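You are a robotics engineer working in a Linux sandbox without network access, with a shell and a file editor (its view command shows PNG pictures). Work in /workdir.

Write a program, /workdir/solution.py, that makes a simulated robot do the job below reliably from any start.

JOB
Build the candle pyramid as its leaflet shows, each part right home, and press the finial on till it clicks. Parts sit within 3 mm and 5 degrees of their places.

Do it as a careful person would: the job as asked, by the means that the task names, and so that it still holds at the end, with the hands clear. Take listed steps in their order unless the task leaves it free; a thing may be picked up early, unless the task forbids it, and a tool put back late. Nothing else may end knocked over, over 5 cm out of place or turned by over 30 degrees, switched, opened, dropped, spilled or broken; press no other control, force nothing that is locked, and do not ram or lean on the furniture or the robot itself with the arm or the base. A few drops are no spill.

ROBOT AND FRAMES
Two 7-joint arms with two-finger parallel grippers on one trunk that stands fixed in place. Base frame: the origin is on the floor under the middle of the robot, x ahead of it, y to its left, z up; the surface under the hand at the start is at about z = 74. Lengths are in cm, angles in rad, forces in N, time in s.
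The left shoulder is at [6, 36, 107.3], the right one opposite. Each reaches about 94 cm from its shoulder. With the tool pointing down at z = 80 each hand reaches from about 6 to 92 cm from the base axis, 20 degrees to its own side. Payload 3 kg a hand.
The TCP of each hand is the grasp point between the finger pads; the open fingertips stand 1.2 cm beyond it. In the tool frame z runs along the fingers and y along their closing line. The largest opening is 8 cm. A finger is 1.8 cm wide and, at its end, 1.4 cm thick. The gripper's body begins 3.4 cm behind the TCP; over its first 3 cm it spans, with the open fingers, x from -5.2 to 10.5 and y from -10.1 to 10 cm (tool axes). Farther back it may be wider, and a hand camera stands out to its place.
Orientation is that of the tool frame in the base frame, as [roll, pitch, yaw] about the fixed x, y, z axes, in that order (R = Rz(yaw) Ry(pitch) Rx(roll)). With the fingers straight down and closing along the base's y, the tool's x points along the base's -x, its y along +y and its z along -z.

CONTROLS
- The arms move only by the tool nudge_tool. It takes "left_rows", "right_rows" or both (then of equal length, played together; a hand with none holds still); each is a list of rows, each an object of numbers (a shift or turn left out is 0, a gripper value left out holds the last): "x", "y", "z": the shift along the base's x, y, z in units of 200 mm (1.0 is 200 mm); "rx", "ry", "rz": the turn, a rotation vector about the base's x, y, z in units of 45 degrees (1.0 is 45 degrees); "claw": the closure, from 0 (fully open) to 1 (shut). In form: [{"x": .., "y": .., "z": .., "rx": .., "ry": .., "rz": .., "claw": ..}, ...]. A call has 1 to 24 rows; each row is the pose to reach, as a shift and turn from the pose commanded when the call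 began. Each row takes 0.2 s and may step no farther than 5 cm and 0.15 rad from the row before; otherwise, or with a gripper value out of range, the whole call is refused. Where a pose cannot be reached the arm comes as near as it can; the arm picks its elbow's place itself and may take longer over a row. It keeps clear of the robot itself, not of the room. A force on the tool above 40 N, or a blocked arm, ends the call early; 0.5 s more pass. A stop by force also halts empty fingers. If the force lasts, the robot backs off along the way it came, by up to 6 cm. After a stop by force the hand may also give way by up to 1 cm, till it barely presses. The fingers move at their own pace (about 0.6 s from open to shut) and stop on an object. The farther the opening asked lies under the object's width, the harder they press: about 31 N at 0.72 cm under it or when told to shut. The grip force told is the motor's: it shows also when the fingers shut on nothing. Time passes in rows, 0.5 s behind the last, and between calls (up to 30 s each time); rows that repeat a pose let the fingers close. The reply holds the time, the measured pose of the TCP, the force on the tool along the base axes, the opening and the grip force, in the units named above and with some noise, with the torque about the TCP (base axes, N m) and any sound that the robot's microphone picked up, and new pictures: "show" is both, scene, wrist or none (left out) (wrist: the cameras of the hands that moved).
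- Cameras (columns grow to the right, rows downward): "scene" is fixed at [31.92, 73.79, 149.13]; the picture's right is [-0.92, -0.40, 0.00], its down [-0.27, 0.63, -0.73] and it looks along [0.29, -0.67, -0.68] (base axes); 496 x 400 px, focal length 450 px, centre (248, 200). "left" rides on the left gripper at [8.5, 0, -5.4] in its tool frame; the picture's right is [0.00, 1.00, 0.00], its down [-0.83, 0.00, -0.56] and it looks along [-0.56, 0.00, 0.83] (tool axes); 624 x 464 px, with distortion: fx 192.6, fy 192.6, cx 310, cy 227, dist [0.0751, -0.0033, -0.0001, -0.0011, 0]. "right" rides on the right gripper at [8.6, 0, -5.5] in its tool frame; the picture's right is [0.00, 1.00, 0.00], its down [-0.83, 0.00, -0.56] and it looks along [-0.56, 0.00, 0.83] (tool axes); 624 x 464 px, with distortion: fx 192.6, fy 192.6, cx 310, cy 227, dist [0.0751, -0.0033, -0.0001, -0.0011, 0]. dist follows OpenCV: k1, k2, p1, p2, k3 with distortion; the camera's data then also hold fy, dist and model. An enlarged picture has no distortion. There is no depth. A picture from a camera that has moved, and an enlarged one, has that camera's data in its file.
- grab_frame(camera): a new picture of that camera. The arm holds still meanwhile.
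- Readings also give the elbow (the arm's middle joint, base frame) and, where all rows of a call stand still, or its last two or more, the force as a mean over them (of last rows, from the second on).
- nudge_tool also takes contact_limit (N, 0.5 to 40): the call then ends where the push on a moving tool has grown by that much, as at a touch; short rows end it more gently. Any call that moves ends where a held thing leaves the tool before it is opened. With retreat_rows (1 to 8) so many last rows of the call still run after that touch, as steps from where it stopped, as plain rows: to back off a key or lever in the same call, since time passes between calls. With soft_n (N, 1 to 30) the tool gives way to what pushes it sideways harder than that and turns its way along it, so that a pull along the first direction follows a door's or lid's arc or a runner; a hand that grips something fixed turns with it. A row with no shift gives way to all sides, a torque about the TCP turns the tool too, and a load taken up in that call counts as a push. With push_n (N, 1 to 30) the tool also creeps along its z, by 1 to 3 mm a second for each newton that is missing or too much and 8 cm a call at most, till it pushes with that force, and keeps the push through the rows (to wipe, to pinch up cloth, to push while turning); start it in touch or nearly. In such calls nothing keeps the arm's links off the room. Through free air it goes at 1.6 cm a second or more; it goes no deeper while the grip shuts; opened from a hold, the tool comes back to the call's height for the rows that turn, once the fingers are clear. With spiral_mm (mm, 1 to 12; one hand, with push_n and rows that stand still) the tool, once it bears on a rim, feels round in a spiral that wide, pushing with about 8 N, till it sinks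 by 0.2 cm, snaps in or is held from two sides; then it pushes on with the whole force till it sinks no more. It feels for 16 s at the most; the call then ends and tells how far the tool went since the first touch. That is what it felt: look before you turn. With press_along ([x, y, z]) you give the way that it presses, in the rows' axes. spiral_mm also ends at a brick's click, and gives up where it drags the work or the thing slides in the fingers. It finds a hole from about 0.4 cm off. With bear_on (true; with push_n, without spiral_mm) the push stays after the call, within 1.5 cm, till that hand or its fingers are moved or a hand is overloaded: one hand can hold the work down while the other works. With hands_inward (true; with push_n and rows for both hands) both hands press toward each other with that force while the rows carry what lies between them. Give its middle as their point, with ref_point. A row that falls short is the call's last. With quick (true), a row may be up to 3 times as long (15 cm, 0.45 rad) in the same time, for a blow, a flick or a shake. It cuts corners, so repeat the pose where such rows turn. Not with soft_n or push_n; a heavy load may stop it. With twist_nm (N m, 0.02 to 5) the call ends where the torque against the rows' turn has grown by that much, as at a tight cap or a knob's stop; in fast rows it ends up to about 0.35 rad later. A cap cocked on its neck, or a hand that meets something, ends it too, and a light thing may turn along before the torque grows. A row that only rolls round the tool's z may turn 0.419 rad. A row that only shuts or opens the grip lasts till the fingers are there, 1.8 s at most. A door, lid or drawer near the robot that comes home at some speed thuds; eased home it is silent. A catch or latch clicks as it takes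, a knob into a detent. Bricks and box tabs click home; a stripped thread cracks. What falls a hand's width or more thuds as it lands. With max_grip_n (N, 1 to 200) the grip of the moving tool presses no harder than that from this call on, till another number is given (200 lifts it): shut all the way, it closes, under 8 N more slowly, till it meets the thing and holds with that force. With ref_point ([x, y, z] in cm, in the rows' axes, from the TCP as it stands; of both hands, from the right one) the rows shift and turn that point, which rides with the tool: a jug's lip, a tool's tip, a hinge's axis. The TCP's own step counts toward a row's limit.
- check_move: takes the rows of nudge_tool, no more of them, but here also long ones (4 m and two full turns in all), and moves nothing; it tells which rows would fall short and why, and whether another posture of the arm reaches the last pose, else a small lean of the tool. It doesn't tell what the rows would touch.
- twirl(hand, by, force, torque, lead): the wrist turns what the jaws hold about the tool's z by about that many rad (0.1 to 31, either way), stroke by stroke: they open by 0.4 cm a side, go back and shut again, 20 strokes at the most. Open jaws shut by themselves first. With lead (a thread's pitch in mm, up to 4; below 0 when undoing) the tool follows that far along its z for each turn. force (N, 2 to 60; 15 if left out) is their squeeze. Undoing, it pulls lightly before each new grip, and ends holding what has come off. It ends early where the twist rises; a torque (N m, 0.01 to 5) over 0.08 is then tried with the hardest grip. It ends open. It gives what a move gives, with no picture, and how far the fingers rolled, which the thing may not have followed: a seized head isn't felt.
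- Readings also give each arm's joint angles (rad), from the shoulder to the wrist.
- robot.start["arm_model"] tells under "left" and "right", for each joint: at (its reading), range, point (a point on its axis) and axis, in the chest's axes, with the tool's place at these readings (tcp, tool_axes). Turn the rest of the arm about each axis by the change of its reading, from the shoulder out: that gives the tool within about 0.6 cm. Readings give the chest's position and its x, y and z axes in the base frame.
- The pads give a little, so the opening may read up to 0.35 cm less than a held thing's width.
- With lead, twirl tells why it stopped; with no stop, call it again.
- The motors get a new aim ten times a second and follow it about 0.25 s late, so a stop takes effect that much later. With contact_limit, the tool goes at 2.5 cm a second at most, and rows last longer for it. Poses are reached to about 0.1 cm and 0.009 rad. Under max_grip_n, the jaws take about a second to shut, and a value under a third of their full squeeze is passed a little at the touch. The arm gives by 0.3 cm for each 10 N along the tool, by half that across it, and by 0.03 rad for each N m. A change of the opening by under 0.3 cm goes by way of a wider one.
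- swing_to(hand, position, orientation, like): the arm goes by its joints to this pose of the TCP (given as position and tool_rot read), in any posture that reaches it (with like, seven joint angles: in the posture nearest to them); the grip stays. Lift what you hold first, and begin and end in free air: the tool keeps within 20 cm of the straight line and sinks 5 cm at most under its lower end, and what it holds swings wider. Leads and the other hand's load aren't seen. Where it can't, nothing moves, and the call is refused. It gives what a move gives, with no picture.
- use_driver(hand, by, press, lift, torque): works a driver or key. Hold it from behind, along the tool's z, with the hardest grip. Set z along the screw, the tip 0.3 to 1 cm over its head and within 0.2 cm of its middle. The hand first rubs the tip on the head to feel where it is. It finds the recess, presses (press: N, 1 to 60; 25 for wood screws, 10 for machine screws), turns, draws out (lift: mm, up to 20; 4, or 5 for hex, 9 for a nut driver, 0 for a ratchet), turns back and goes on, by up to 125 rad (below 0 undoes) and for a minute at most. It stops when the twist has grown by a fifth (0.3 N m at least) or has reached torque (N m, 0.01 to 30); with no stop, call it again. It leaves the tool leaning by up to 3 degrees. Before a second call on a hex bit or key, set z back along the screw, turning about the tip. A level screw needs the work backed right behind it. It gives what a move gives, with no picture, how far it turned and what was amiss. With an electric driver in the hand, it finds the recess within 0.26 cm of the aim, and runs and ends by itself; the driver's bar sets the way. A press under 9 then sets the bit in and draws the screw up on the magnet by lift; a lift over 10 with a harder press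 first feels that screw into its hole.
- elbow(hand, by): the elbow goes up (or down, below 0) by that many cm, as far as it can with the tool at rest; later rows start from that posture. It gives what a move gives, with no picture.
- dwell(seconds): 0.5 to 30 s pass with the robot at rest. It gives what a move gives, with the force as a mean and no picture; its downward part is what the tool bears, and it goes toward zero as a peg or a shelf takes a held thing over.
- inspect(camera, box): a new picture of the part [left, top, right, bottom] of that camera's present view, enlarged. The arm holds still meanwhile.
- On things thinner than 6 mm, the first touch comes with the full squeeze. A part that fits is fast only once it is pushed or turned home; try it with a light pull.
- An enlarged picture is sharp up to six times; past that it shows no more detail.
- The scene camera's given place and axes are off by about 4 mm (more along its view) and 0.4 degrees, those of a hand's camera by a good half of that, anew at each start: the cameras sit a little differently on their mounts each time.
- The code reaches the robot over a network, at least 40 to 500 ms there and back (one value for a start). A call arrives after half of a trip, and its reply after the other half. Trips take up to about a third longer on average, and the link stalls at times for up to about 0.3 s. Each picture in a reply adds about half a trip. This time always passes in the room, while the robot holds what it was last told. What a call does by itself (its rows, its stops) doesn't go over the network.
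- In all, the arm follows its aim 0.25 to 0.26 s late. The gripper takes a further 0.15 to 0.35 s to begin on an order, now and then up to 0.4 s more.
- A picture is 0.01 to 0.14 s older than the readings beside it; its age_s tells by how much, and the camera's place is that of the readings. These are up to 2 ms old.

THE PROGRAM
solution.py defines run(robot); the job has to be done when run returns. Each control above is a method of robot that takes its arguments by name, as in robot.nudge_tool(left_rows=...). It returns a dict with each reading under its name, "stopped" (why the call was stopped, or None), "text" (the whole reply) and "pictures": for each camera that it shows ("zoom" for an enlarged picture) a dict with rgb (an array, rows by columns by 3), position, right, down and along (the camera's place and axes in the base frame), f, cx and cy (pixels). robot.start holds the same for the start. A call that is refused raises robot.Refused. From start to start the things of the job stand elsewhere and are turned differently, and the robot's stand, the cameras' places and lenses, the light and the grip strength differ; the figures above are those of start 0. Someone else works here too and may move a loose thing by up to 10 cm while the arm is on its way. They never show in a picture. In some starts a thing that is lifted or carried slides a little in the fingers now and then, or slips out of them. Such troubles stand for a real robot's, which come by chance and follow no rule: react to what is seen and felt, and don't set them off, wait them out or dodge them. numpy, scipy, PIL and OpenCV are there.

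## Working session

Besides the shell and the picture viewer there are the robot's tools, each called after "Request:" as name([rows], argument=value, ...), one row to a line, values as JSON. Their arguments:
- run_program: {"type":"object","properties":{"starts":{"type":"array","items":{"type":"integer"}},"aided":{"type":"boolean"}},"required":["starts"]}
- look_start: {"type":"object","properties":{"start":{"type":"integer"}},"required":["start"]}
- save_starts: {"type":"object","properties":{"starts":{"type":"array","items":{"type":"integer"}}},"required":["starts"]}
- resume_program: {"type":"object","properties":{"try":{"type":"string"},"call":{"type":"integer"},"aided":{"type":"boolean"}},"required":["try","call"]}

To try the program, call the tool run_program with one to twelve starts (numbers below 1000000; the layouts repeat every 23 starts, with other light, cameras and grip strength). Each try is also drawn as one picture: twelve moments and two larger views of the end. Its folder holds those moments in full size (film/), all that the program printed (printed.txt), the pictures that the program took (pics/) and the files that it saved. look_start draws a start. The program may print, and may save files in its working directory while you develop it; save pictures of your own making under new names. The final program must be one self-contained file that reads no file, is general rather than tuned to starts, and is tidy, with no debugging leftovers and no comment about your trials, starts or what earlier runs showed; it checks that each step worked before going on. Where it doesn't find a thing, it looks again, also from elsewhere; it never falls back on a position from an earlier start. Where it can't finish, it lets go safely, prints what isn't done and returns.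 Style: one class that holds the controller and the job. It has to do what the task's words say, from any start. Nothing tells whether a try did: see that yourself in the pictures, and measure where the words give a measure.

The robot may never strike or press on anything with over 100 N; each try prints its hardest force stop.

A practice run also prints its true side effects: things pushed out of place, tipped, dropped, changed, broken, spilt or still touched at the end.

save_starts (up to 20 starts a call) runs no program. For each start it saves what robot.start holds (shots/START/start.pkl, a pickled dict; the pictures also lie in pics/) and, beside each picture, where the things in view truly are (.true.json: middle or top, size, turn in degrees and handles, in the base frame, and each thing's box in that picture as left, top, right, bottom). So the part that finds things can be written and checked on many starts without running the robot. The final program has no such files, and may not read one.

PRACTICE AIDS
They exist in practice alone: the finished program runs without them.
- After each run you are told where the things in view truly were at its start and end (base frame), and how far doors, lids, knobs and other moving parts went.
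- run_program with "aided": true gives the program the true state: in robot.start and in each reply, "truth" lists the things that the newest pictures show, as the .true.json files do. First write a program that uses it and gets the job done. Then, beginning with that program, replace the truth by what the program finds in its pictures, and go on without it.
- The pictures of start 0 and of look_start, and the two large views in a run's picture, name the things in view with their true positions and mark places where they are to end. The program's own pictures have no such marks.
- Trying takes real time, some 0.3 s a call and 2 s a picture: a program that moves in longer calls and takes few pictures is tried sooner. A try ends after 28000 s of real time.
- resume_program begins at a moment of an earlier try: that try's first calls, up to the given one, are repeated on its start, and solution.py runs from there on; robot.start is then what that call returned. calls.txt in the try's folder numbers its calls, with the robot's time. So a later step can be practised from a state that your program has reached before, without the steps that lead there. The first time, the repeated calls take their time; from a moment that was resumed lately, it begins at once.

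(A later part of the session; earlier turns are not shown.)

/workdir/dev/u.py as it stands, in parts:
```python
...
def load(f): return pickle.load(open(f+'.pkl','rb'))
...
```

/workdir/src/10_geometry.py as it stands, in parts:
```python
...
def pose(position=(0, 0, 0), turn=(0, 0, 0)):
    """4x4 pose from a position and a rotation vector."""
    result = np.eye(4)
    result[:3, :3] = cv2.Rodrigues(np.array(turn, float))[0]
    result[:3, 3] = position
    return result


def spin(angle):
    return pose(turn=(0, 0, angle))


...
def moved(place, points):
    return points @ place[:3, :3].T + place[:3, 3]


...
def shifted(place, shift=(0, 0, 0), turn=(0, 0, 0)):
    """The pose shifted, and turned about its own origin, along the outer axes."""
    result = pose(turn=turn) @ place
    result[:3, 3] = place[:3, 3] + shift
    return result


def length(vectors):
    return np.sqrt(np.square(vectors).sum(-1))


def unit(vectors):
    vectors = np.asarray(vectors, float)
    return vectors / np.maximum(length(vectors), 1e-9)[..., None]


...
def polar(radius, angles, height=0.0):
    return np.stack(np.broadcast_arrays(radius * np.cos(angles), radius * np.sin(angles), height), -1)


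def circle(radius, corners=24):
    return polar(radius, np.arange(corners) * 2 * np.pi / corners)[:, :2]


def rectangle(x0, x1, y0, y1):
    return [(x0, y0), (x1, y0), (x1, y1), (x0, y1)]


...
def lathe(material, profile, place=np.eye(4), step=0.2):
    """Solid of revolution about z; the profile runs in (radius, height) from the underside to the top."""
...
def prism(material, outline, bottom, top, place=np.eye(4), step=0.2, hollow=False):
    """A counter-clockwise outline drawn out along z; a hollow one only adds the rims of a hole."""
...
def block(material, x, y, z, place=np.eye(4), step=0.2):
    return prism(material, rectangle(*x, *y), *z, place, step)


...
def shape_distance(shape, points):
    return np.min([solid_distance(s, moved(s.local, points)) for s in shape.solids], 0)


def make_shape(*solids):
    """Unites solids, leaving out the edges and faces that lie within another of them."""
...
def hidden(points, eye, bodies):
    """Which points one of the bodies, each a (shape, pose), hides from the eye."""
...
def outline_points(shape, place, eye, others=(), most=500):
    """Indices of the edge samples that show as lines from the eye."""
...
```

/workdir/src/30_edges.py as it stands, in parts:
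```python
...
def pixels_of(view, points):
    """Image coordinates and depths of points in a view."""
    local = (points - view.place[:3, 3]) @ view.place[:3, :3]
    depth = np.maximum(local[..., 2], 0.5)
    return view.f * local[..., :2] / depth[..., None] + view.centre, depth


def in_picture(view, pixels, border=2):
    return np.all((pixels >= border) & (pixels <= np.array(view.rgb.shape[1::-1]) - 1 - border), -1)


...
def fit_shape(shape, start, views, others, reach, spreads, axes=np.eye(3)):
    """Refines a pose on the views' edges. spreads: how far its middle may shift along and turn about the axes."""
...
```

View /tmp/a.png

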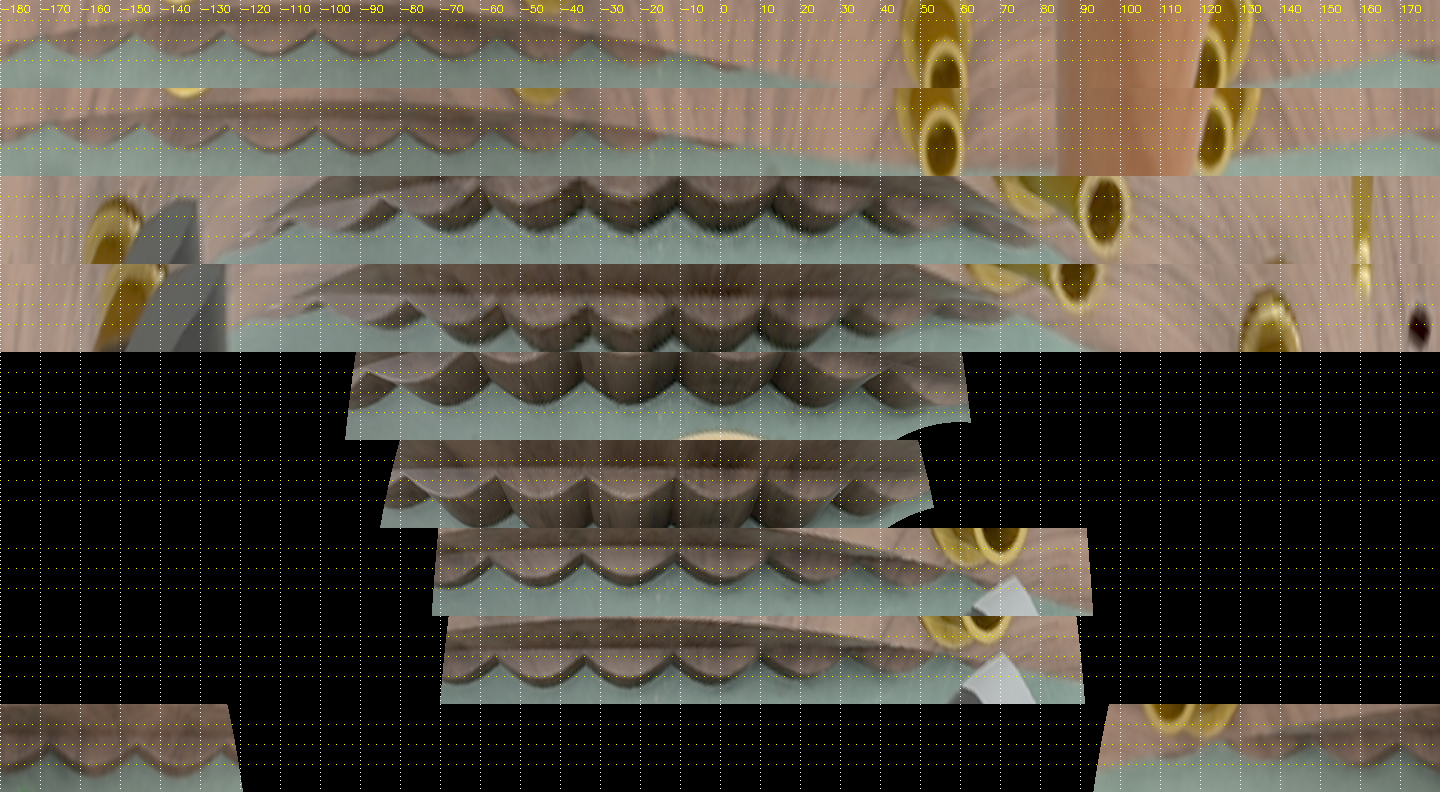

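```bash
cd /workdir && cat > src/20_parts.py <<'E'
# ---------------------------------------------------------------- the things of the job
PALE, OAK, WALNUT, CHERRY, RED, FIR, BRASS, WHITE, FELT, TABLE, PAPER = range(11)
ACROSS_X = pose(turn=np.full(3, 2 * np.pi / 3 / np.sqrt(3)))    # draws a (y, z) outline out along x
ACROSS_Y = pose(turn=(np.pi / 2, 0, 0))                         # draws an (x, z) outline out along y
BASE_TOP, DISC_TOP, SHAFT_TOP, HUB_TOP, TRAY_TOP = 2.19, 0.77, 14.08, 1.8, 0.9
CUPS = [(x, y, BASE_TOP) for x in (-5.53, 5.53) for y in (-6.59, 6.59)]
PEGS = [spin(k * 2 * np.pi / 3) @ pose((4, 0, DISC_TOP)) for k in range(3)]
SOCKETS = [spin(k * np.pi / 3) @ pose((2, 0, HUB_TOP)) for k in range(6)]
SQUARE = np.array(rectangle(-0.36, 0.36, -0.36, 0.36))


def turned(material, *profile, place=np.eye(4), step=0.2):
    """A lathed solid with flat ends, from its profile as radius, height, radius, height, ..."""
    corners = np.reshape(profile, (-1, 2))
    return lathe(material, np.vstack([corners[0] * (0, 1), corners, corners[-1] * (0, 1)]), place, step)


def bore(radius, bottom, top, x=0.0):
    return prism(WALNUT, circle(radius, 12), bottom, top, pose((x, 0, 0)), hollow=True)


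def base_shape():
    angles = np.arange(96) * np.pi / 48
    rim = polar(10.3 + 0.55 * np.abs(np.cos(8 * angles)), angles)[:, :2]
    cups = [turned(BRASS, 1.48, 0, 1.48, .17, .93, .17, .93, 1.45, .98, 1.45, .98, 1.6, .725, 1.6, .725, .2,
                   place=pose(cup)) for cup in CUPS]
    return make_shape(prism(WALNUT, rim, 0, .72, step=.35), turned(WALNUT, 10.3, .7, 10.3, BASE_TOP, step=.35), *cups,
                      turned(BRASS, 1.2, 0, 1.2, .19, .39, .19, .39, 2.88, .29, 2.98, place=pose((0, 0, BASE_TOP))),
                      bore(.52, .8, BASE_TOP, -7.8), bore(.52, .8, BASE_TOP, 7.8))


def turntable_shape():
    return make_shape(turned(PALE, 5.79, 0, 5.79, DISC_TOP, step=.25),
                      turned(PALE, 1.29, DISC_TOP, 1.1, 1.12, 1.1, 3.39, .6, 4, .6, SHAFT_TOP),
                      turned(BRASS, .328, SHAFT_TOP, .328, 16.89, .25, 16.97), bore(.43, 0, 3),
                      *[turned(PALE, .3, 0, .3, 1.04, .22, 1.12, place=peg) for peg in PEGS])


def pillar_shape():
    half = np.reshape([.38, 0, .484, .12, .484, 1.34, .885, 1.34, .885, 2.15, .57, 2.43, .85, 2.79, .6, 3.25, .85, 5,
                       .896, 6.845], (-1, 2))
    return make_shape(turned(CHERRY, *half, *(half[-2::-1] * (1, -1) + (0, 13.69))))


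def bar_shape():
    end, middle = polar(1.6, np.linspace(-2.29, 2.29, 17)) + (7.81, 0, 0), polar(1.8, np.linspace(.73, 2.41, 8))
    half = np.vstack([end, middle])[:, :2]
    return make_shape(prism(WALNUT, np.vstack([half, -half]), 0, 1.38),
                      bore(.553, 0, 1.38, -7.81), bore(.7, 0, 1.38), bore(.553, 0, 1.38, 7.81))


def vane_shape():
    half = np.reshape([3.2, .55, 7.37, 2, 8.4, 2.18, 9.05, 2.01, 9.66, 1.69, 10.24, .98], (-1, 2))
    blade = np.vstack([half * (1, -1), (10.47, 0), half[::-1]])
    return make_shape(block(PALE, (-.54, 3.27), (-.58, .58), (0, 1.15), step=.15),
                      block(PALE, (-.33, .33), (-.33, .33), (-1.29, .05), step=.12),
                      prism(PALE, blade, -.115, .115, pose((0, 0, .57), (np.pi / 6, 0, 0))))


def tray_shape(*racks):
    return make_shape(block(FELT, (-16, 16), (-12.5, 12.5), (0, TRAY_TOP), step=.45),
                      *[block(OAK, x, y, (TRAY_TOP - .05, top), step=.3) for x, y, top in racks])


def make_kind(name, shape, period, mark, material, rests=()):
    """period: the turn about z after which it looks the same (0 if round); mark: a point within its main
    material; rests: the (roll, pitch) in degrees in which it can lie, apart from upright."""
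    rests = [pose(turn=Rotation.from_euler('xy', rest, degrees=True).as_rotvec()) for rest in [(0, 0), *rests]]
    return Record(name=name, shape=shape, period=period, mark=np.array(mark, float), material=material, rests=rests)


BASE = make_kind('base', base_shape(), np.pi, (3.5, 0, BASE_TOP), WALNUT)
TURNTABLE = make_kind('turntable', turntable_shape(), 2 * np.pi / 3, (-3, 0, DISC_TOP), PALE, [(0, 108)])
TREE = make_kind('fir tree', make_shape(
    turned(PALE, 1.1, 0, 1.1, 1.58), bore(.35, 0, 1),
    turned(FIR, 1.49, 1.58, .7, 2.88, 1.195, 2.88, .5, 4.18, .84, 4.18, .04, 5.99)), 0, (0, 0, 2.6), FIR,
    [(0, 76), (0, 104)])
TOADSTOOL = make_kind('toadstool', make_shape(
    turned(WHITE, 1.1, 0, 1.1, 1.42, .95, 1.45, .72, 3.08), bore(.35, 0, 1),
    turned(RED, 1.445, 3.08, 1.39, 3.56, 1.14, 4.05, .85, 4.3, .45, 4.5)), 0, (0, 0, 3.6), RED, [(0, 84)])
ACORN = make_kind('acorn', make_shape(
    turned(WALNUT, 1.1, 0, 1.1, 1.38, .72, 1.4, 1.38, 2.16, 1.37, 2.82), bore(.35, 0, 1),
    turned(CHERRY, 1.22, 2.82, 1.23, 3.89, .785, 4.56, .1, 5.25)), 0, (0, 0, 3.7), CHERRY, [(0, 83), (0, 93)])
CANDLE = make_kind('candle', make_shape(turned(RED, .6, 0, .694, .09, .694, 5.3, .15, 6.05)), 0, (0, 0, 3), RED,
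                   [(0, 90)])
PILLAR = make_kind('pillar', pillar_shape(), 0, (0, 0, 6.85), CHERRY, [(0, 90)])
BAR = make_kind('bridge bar', bar_shape(), np.pi, (3.5, 0, .7), WALNUT, [(90, 0)])
HUB = make_kind('hub', make_shape(
    turned(CHERRY, 2.895, 0, 2.895, HUB_TOP), bore(.374, 0, HUB_TOP),
    *[prism(CHERRY, SQUARE, -1.4, 0, socket, .12, hollow=True) for socket in SOCKETS]), np.pi / 3, (0, 0, .9), CHERRY,
    [(0, 90), (0, 180)])
VANE = make_kind('vane', vane_shape(), 2 * np.pi, (7.6, 0, .57), PALE, [(-37, 8), (150, 3)])
FINIAL = make_kind('finial', make_shape(
    turned(WALNUT, 1.1, 0, 1.09, .43, .8, .7, 1.11, 1.5, 1.08, 2.41, .68, 2.88, .18, 3.41), bore(.39, 0, 1)), 0,
    (0, 0, 1.7), WALNUT, [(0, 90)])
CANDLE_TRAY = make_kind('candle tray', tray_shape(((10.5, 13.5), (-11, 11), 2.4), ((-3, 7.5), (-9.5, -6.5), 2.4)),
                        2 * np.pi, (0, 0, TRAY_TOP), FELT)
VANE_TRAY = make_kind('vane tray', tray_shape(((-15, 15), (8.8, 11.2), 2.72)), 2 * np.pi, (0, 0, TRAY_TOP), FELT)
LEAFLET = make_kind('leaflet', make_shape(
    prism(PAPER, [(0, 0), (19.8, 0), (9.9, 28.3), (-.2, .5)], -21, 21, ACROSS_Y, .6)), 2 * np.pi, (1, 0, 4), PAPER)
E
cat > dev/load.py <<'E'
import glob,pickle,time,sys,os
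for _f in sorted(glob.glob('/workdir/src/*.py')): exec(compile(open(_f).read(),_f,'exec'))
np.set_printoptions(suppress=True,precision=2,linewidth=170)
def P(x,y,z,yaw=0,roll=0,pitch=0):
    T=np.eye(4);T[:3,3]=x,y,z;T[:3,:3]=Rotation.from_euler('xyz',np.radians([roll,pitch,yaw])).as_matrix();return T
def show(T): return '(%.2f %.2f %.2f | %.1f %.1f %.1f)'%(*T[:3,3],*np.degrees(Rotation.from_matrix(T[:3,:3]).as_euler('xyz')))
def draw(v,bodies,s=1,others=(),colour=(255,255,0),im=None):
    if im is None: im=np.ascontiguousarray(cv2.resize(v.rgb[:,:,::-1],None,fx=s,fy=s,interpolation=cv2.INTER_CUBIC))
    for shape,place in bodies:
        i=outline_points(shape,place,v.place[:3,3],[*others,*v.hands],700); u,_=pixels_of(v,moved(place,shape.edges[i,0]))
        for a in (u+.5)*s-.5:
            if abs(a).max()<5000: cv2.circle(im,(int(a[0]*16),int(a[1]*16)),11,colour,-1,cv2.LINE_AA,4)
    return im
def sheet(ims,cols,f='/tmp/a.png',w=468):
    o=[]
    for im in ims:
        h=int(w*464/624); s=min(w/im.shape[1],h/im.shape[0]); im=cv2.resize(im,None,fx=s,fy=s,interpolation=cv2.INTER_AREA if s<1 else cv2.INTER_CUBIC); c=np.zeros((h,w,3),np.uint8); c[:im.shape[0],:im.shape[1]]=im[:h,:w]; o.append(c)
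    while len(o)%cols:o.append(o[0]*0)
    cv2.imwrite(f,np.vstack([np.hstack(o[i:i+cols]) for i in range(0,len(o),cols)]))
E
cat > /tmp/m.py <<'E'
import time;t=time.process_time()
exec(open('/workdir/dev/load.py').read()); print(time.process_time()-t)
for k in(BASE,TURNTABLE,TREE,TOADSTOOL,ACORN,CANDLE,PILLAR,BAR,HUB,VANE,FINIAL,CANDLE_TRAY,VANE_TRAY,LEAFLET):
    s=k.shape; lo,hi=s.hull.min(0),s.hull.max(0); g=np.random.rand(400000,3)*(hi-lo)+lo; g=g[shape_distance(s,g)<0]; com=g.mean(0)
    out=''
    if k not in(BASE,CANDLE_TRAY,VANE_TRAY,LEAFLET):
        H=s.edges[:,0]; H=H[ConvexHull(H).vertices]-com
        d=unit(np.random.randn(600,3))
        for sg in np.geomspace(.05,.002,150):
            c=unit(d[:,None]+sg*np.random.randn(len(d),6,3)); c[:,0]=d; h=(c@H.T).max(-1) if len(H)<400 else (c@H[::3].T).max(-1); d=c[np.arange(len(d)),h.argmin(1)]
        up=-d; res={}
        for u,hh in zip(up,h.min(1)):
            key=(0,int(round(np.degrees(np.arccos(u[2]))/3))*3) if k.period<2.2 else (int(round(np.degrees(np.arctan2(u[1],u[2]))/3))*3,int(round(np.degrees(-np.arcsin(u[0]))/3))*3)
            res.setdefault(key,[]).append(hh)
        out={a:(len(b),round(float(np.mean(b)),2)) for a,b in res.items() if len(b)>3}
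    print(k.name,len(s.edges),len(s.faces),len(s.hull),com,out)
E
python /tmp/m.py
```

```text
0.879183831
base 5962 3841 463 [-0.01 -0.    1.12] 
turntable 5651 2274 476 [-0.01 -0.02  1.62] {(0, 0): (199, 1.62), (0, 108): (401, 5.2)}
fir tree 1831 459 242 [-0.    0.    2.07] {(0, 102): (567, 1.34), (0, 0): (33, 2.07)}
toadstool 1520 408 592 [0.   0.   2.28] {(0, 84): (575, 1.32), (0, 0): (21, 2.28), (0, 180): (4, 2.22)}
acorn 1718 410 494 [0.   0.   2.37] {(0, 90): (417, 1.36), (0, 0): (26, 2.37), (0, 93): (124, 1.37), (0, 87): (32, 1.36)}
candle 1620 276 324 [-0.   -0.    2.82] {(0, 90): (594, 0.69), (0, 0): (6, 2.82)}
pillar 3904 728 420 [ 0.   -0.    6.86] {(0, 90): (600, 0.88)}
bridge bar 846 1264 148 [0.01 0.   0.69] {(0, 0): (207, 0.69), (-180, 0): (123, 0.69), (-90, 0): (82, 1.78), (180, 0): (100, 0.69), (90, 0): (78, 1.79)}
hub 926 826 278 [0.  0.  0.9] {(0, 90): (192, 2.89), (0, 180): (203, 0.9), (0, 0): (205, 0.9)}
vane 415 848 70 [ 4.06 -0.    0.51] {(159, 3): (25, 0.76), (-162, -6): (5, 1.27), (132, 0): (4, 0.85), (-78, -6): (59, 1.18), (-24, 9): (6, 1.15), (-36, 9): (48, 1.08), (-42, 6): (8, 1.09), (96, -9): (7, 1.24), (99, -6): (8, 1.22), (-33, 9): (38, 1.08), (153, 6): (82, 0.75), (156, 3): (30, 0.75), (-111, -9): (5, 1.48), (165, 0): (30, 0.76), (-45, 6): (4, 1.1), (168, 0): (4, 0.79), (-27, 9): (7, 1.11), (-54, 3): (5, 1.15), (93, -9): (19, 1.26), (108, -6): (7, 1.16), (102, -6): (6, 1.21), (138, 3): (5, 0.82), (-18, 9): (7, 1.23), (114, -3): (4, 1.1), (162, 0): (4, 0.76), (135, 3): (4, 0.83), (-60, 0): (4, 1.17), (150, 6): (6, 0.76), (162, 3): (13, 0.76), (-21, 9): (4, 1.18), (-30, 9): (9, 1.09), (90, -9): (4, 1.27), (-39, 9): (5, 1.08)}
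finial 1188 245 459 [ 0.   -0.    1.47] {(0, 90): (534, 1.09), (0, 0): (61, 1.47), (0, 87): (5, 1.1)}
candle tray 812 3795 34 [ 1.52 -0.45  0.66] 
vane tray 756 3726 32 [-0.02  1.5   0.65] 
leaflet 546 3016 22 [ 9.76 -0.02  9.46] 
```

```bash
cd /workdir && python - <<'E'
import re
s=open('src/20_parts.py').read()
s=s.replace("[(0, 76), (0, 104)])","[(0, 103)])").replace("[(0, 83), (0, 93)])","[(0, 91)])").replace("[(-37, 8), (150, 3)])","[(-37, 8), (-80, -6), (155, 4), (102, -6)])")
open('src/20_parts.py','w').write(s)
E
cat > src/40_search.py <<'E'
# ---------------------------------------------------------------- finding a thing in pictures
def log_tones(rgb):
    """Red and blue against green, and green itself, as logarithms."""
    red, green, blue = np.moveaxis(np.log(np.asarray(rgb, np.float32) + 6), -1, 0)
    return np.stack([red - green, blue - green, green], -1)
E
cat > dev/old.py <<'E'
exec(open('/workdir/dev/load.py').read())
E0=np.array([-0.002,-0.004,-0.907,.002,-.011,-.002,.119,.023,-.09,-.002,-.004,0,-.012,.07,-.012])
FING=make_shape(prism(0,[(-.1,1.35),(-.1,-.7),(0.8,-2.2),(0.8,-3.5),(2.6,-3.5),(2.6,-2.0),(1.6,-.4),(1.6,1.35)],-1.1,1.1,ACROSS_X))
def V(name,E=E0):
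    d=pickle.load(open('/workdir/runs/'+name+'.pkl','rb')); p=d['pic']; r=d['read']; tools={}
    for h in('left','right'):
        H=np.eye(4);H[:3,:3]=Rotation.from_euler('xyz',r[h+'_tool_rot']).as_matrix();H[:3,3]=r[h+'_position']; tools[h]=H
    h=min(tools,key=lambda h:length(moved(tools[h],np.array([8.5,0,-5.4]))-p['position'])); i=int(h=='right'); e=E[6*i:6*i+6]
    T=np.eye(4); T[:3,:3]=Rotation.from_matrix(np.array([p['right'],p['down'],p['along']]).T).as_matrix(); T[:3,3]=p['position']
    v=Record(given=T,place=shifted(T@pose(e[:3],e[3:]),i*E[12:]),f=p['f'],centre=np.array([p['cx'],p['cy']]),rgb=p['rgb'],smooth=cv2.GaussianBlur(p['rgb'].astype(np.float32),(0,0),0.8),hands=[],name=name,hand=h,d=d,codes=None,ridges=None)
    w=r[h+'_width']/2; v.hands=[(FING,tools[h]@pose((0,w,0))),(FING,tools[h]@spin(np.pi)@pose((0,w,0)))]
    return v
E
cat > /tmp/m.py <<'E'
exec(open('/workdir/dev/old.py').read())
import json
names='PALE OAK WALNUT CHERRY RED FIR BRASS WHITE FELT TABLE PAPER'.split()
bod=[(BASE,P(65.921,10.123,74,-90)),(TURNTABLE,P(64.607,42.31,74.9,-161.7)),(TREE,P(63.054,24.017,74)),(TOADSTOOL,P(49.256,40.104,74.9)),(ACORN,P(51.005,17.526,74)),(HUB,P(59.996,-41.465,74,46.1)),(BAR,P(73.843,-27.778,74.884,132.2)),(VANE,P(56.147,-7.418,76.751,-90.1,-1,3.3)),(VANE,P(76.291,-14.145,76.152,156.3,-36.8,8)),(PILLAR,P(63.721,31.247,75.059)),(PILLAR,P(69.72,30.889,75.065)),(CANDLE,P(76.555,35.972,75.05)),(CANDLE,P(76.877,41.479,75.05)),(CANDLE_TRAY,P(64.625,39.207,74,-3.3)),(VANE_TRAY,P(63.889,-7.398,74,.1)@pose((0,-10,0))),(LEAFLET,P(88.9,-18.6,74,-3.5))]
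B=[(k.shape,T) for k,T in bod]
vs=[V('010_start0/s%d'%i) for i in range(4)]+[V('010_start0/leaf'),V('011_start0/leaf1')]
def leaf(a): return make_shape(prism(PAPER,[(0,0),(a[0],0),(a[1],a[2]),(-.2,.5)],-21,21,ACROSS_Y,.6))
f=fit_shape(LEAFLET.shape,bod[-1][1],vs[2:],[],2.5,[1,1,.01,.001,.001,.1]); print(show(f.place),f.qualities); B[-1]=(LEAFLET.shape,f.place)
sheet([draw(v,B,others=B) for v in vs],3,w=624)
for v in vs[:4]:
    t=log_tones(v.smooth); g=t[(t[...,0]<-.2)&(t[...,1]<0)&(t[...,1]>-.3)]; tab=np.median(g,0); print(v.hand,tab)
    out={}
    for sh,T in B:
        pts=moved(T,sh.faces[:,0]); n=sh.faces[:,1]@T[:3,:3].T; e=v.place[:3,3]; u=pixels_of(v,pts)[0]
        ok=((unit(e-pts)*n).sum(1)>.4)&in_picture(v,u); i=np.flatnonzero(ok)
        if len(i)<5: continue
        i=i[~hidden(pts[i],e,B+v.hands)]
        for m in set(sh.materials[i]): out.setdefault(names[m],[]).append(t[u[i[sh.materials[i]==m],1].astype(int),u[i[sh.materials[i]==m],0].astype(int)]-tab)
    print({k:(np.median(np.vstack(a),0).round(2).tolist()) for k,a in out.items()})
E
python /tmp/m.py
```

```text
(88.85 -18.53 74.00 | 0.0 -0.0 -3.6) [np.float64(0.7413412868385423), np.float64(0.7719687643633453), np.float64(0.35142159887355046), np.float64(0.4457084046425053)]
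left [-0.2  -0.13  4.86]
{'WALNUT': [0.5099999904632568, -0.07999999821186066, -0.49000000953674316], 'BRASS': [0.5299999713897705, -0.949999988079071, -0.5899999737739563], 'PALE': [0.33000001311302185, -0.09000000357627869, 0.3199999928474426], 'FIR': [-0.30000001192092896, -0.28999999165534973, -0.3799999952316284], 'RED': [1.149999976158142, 0.0, -0.9599999785423279], 'CHERRY': [0.7200000286102295, -0.3499999940395355, -0.47999998927116394], 'FELT': [0.1899999976158142, 0.1599999964237213, 0.07000000029802322], 'OAK': [0.47999998927116394, -0.3199999928474426, -0.25], 'PAPER': [0.2199999988079071, 0.05000000074505806, 0.18000000715255737]}
left [-0.2  -0.14  4.84]
{'WALNUT': [0.49000000953674316, -0.05999999865889549, -0.4399999976158142], 'BRASS': [0.49000000953674316, -0.8100000023841858, -0.3100000023841858], 'PALE': [0.3199999928474426, -0.07999999821186066, 0.4699999988079071], 'FIR': [-0.3499999940395355, -0.33000001311302185, -0.4000000059604645], 'RED': [1.149999976158142, -0.0, -0.8999999761581421], 'WHITE': [0.25999999046325684, 0.03999999910593033, -0.20000000298023224], 'CHERRY': [0.6899999976158142, -0.3400000035762787, -0.4099999964237213], 'FELT': [0.1899999976158142, 0.1599999964237213, 0.15000000596046448], 'OAK': [0.46000000834465027, -0.33000001311302185, -0.009999999776482582], 'PAPER': [0.23999999463558197, 0.07000000029802322, 0.5099999904632568]}
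right [-0.23 -0.1   4.79]
{'WALNUT': [0.46000000834465027, -0.05999999865889549, -0.3100000023841858], 'BRASS': [0.4699999988079071, -0.8399999737739563, -0.25999999046325684], 'CHERRY': [0.6700000166893005, -0.36000001430511475, -0.23999999463558197], 'PALE': [0.28999999165534973, -0.09000000357627869, 0.46000000834465027], 'FELT': [0.15000000596046448, 0.15000000596046448, 0.07999999821186066], 'OAK': [0.4099999964237213, -0.28999999165534973, 0.1899999976158142], 'PAPER': [0.2199999988079071, 0.05999999865889549, 0.5]}
right [-0.22 -0.1   4.83]
{'CHERRY': [0.6299999952316284, -0.3100000023841858, -0.05999999865889549], 'WALNUT': [0.44999998807907104, -0.05999999865889549, -0.3799999952316284], 'PALE': [0.28999999165534973, -0.09000000357627869, 0.46000000834465027], 'FELT': [0.15000000596046448, 0.14000000059604645, 0.10999999940395355], 'OAK': [0.41999998688697815, -0.3199999928474426, -0.019999999552965164], 'PAPER': [0.20999999344348907, 0.05000000074505806, 0.47999998927116394]}
```

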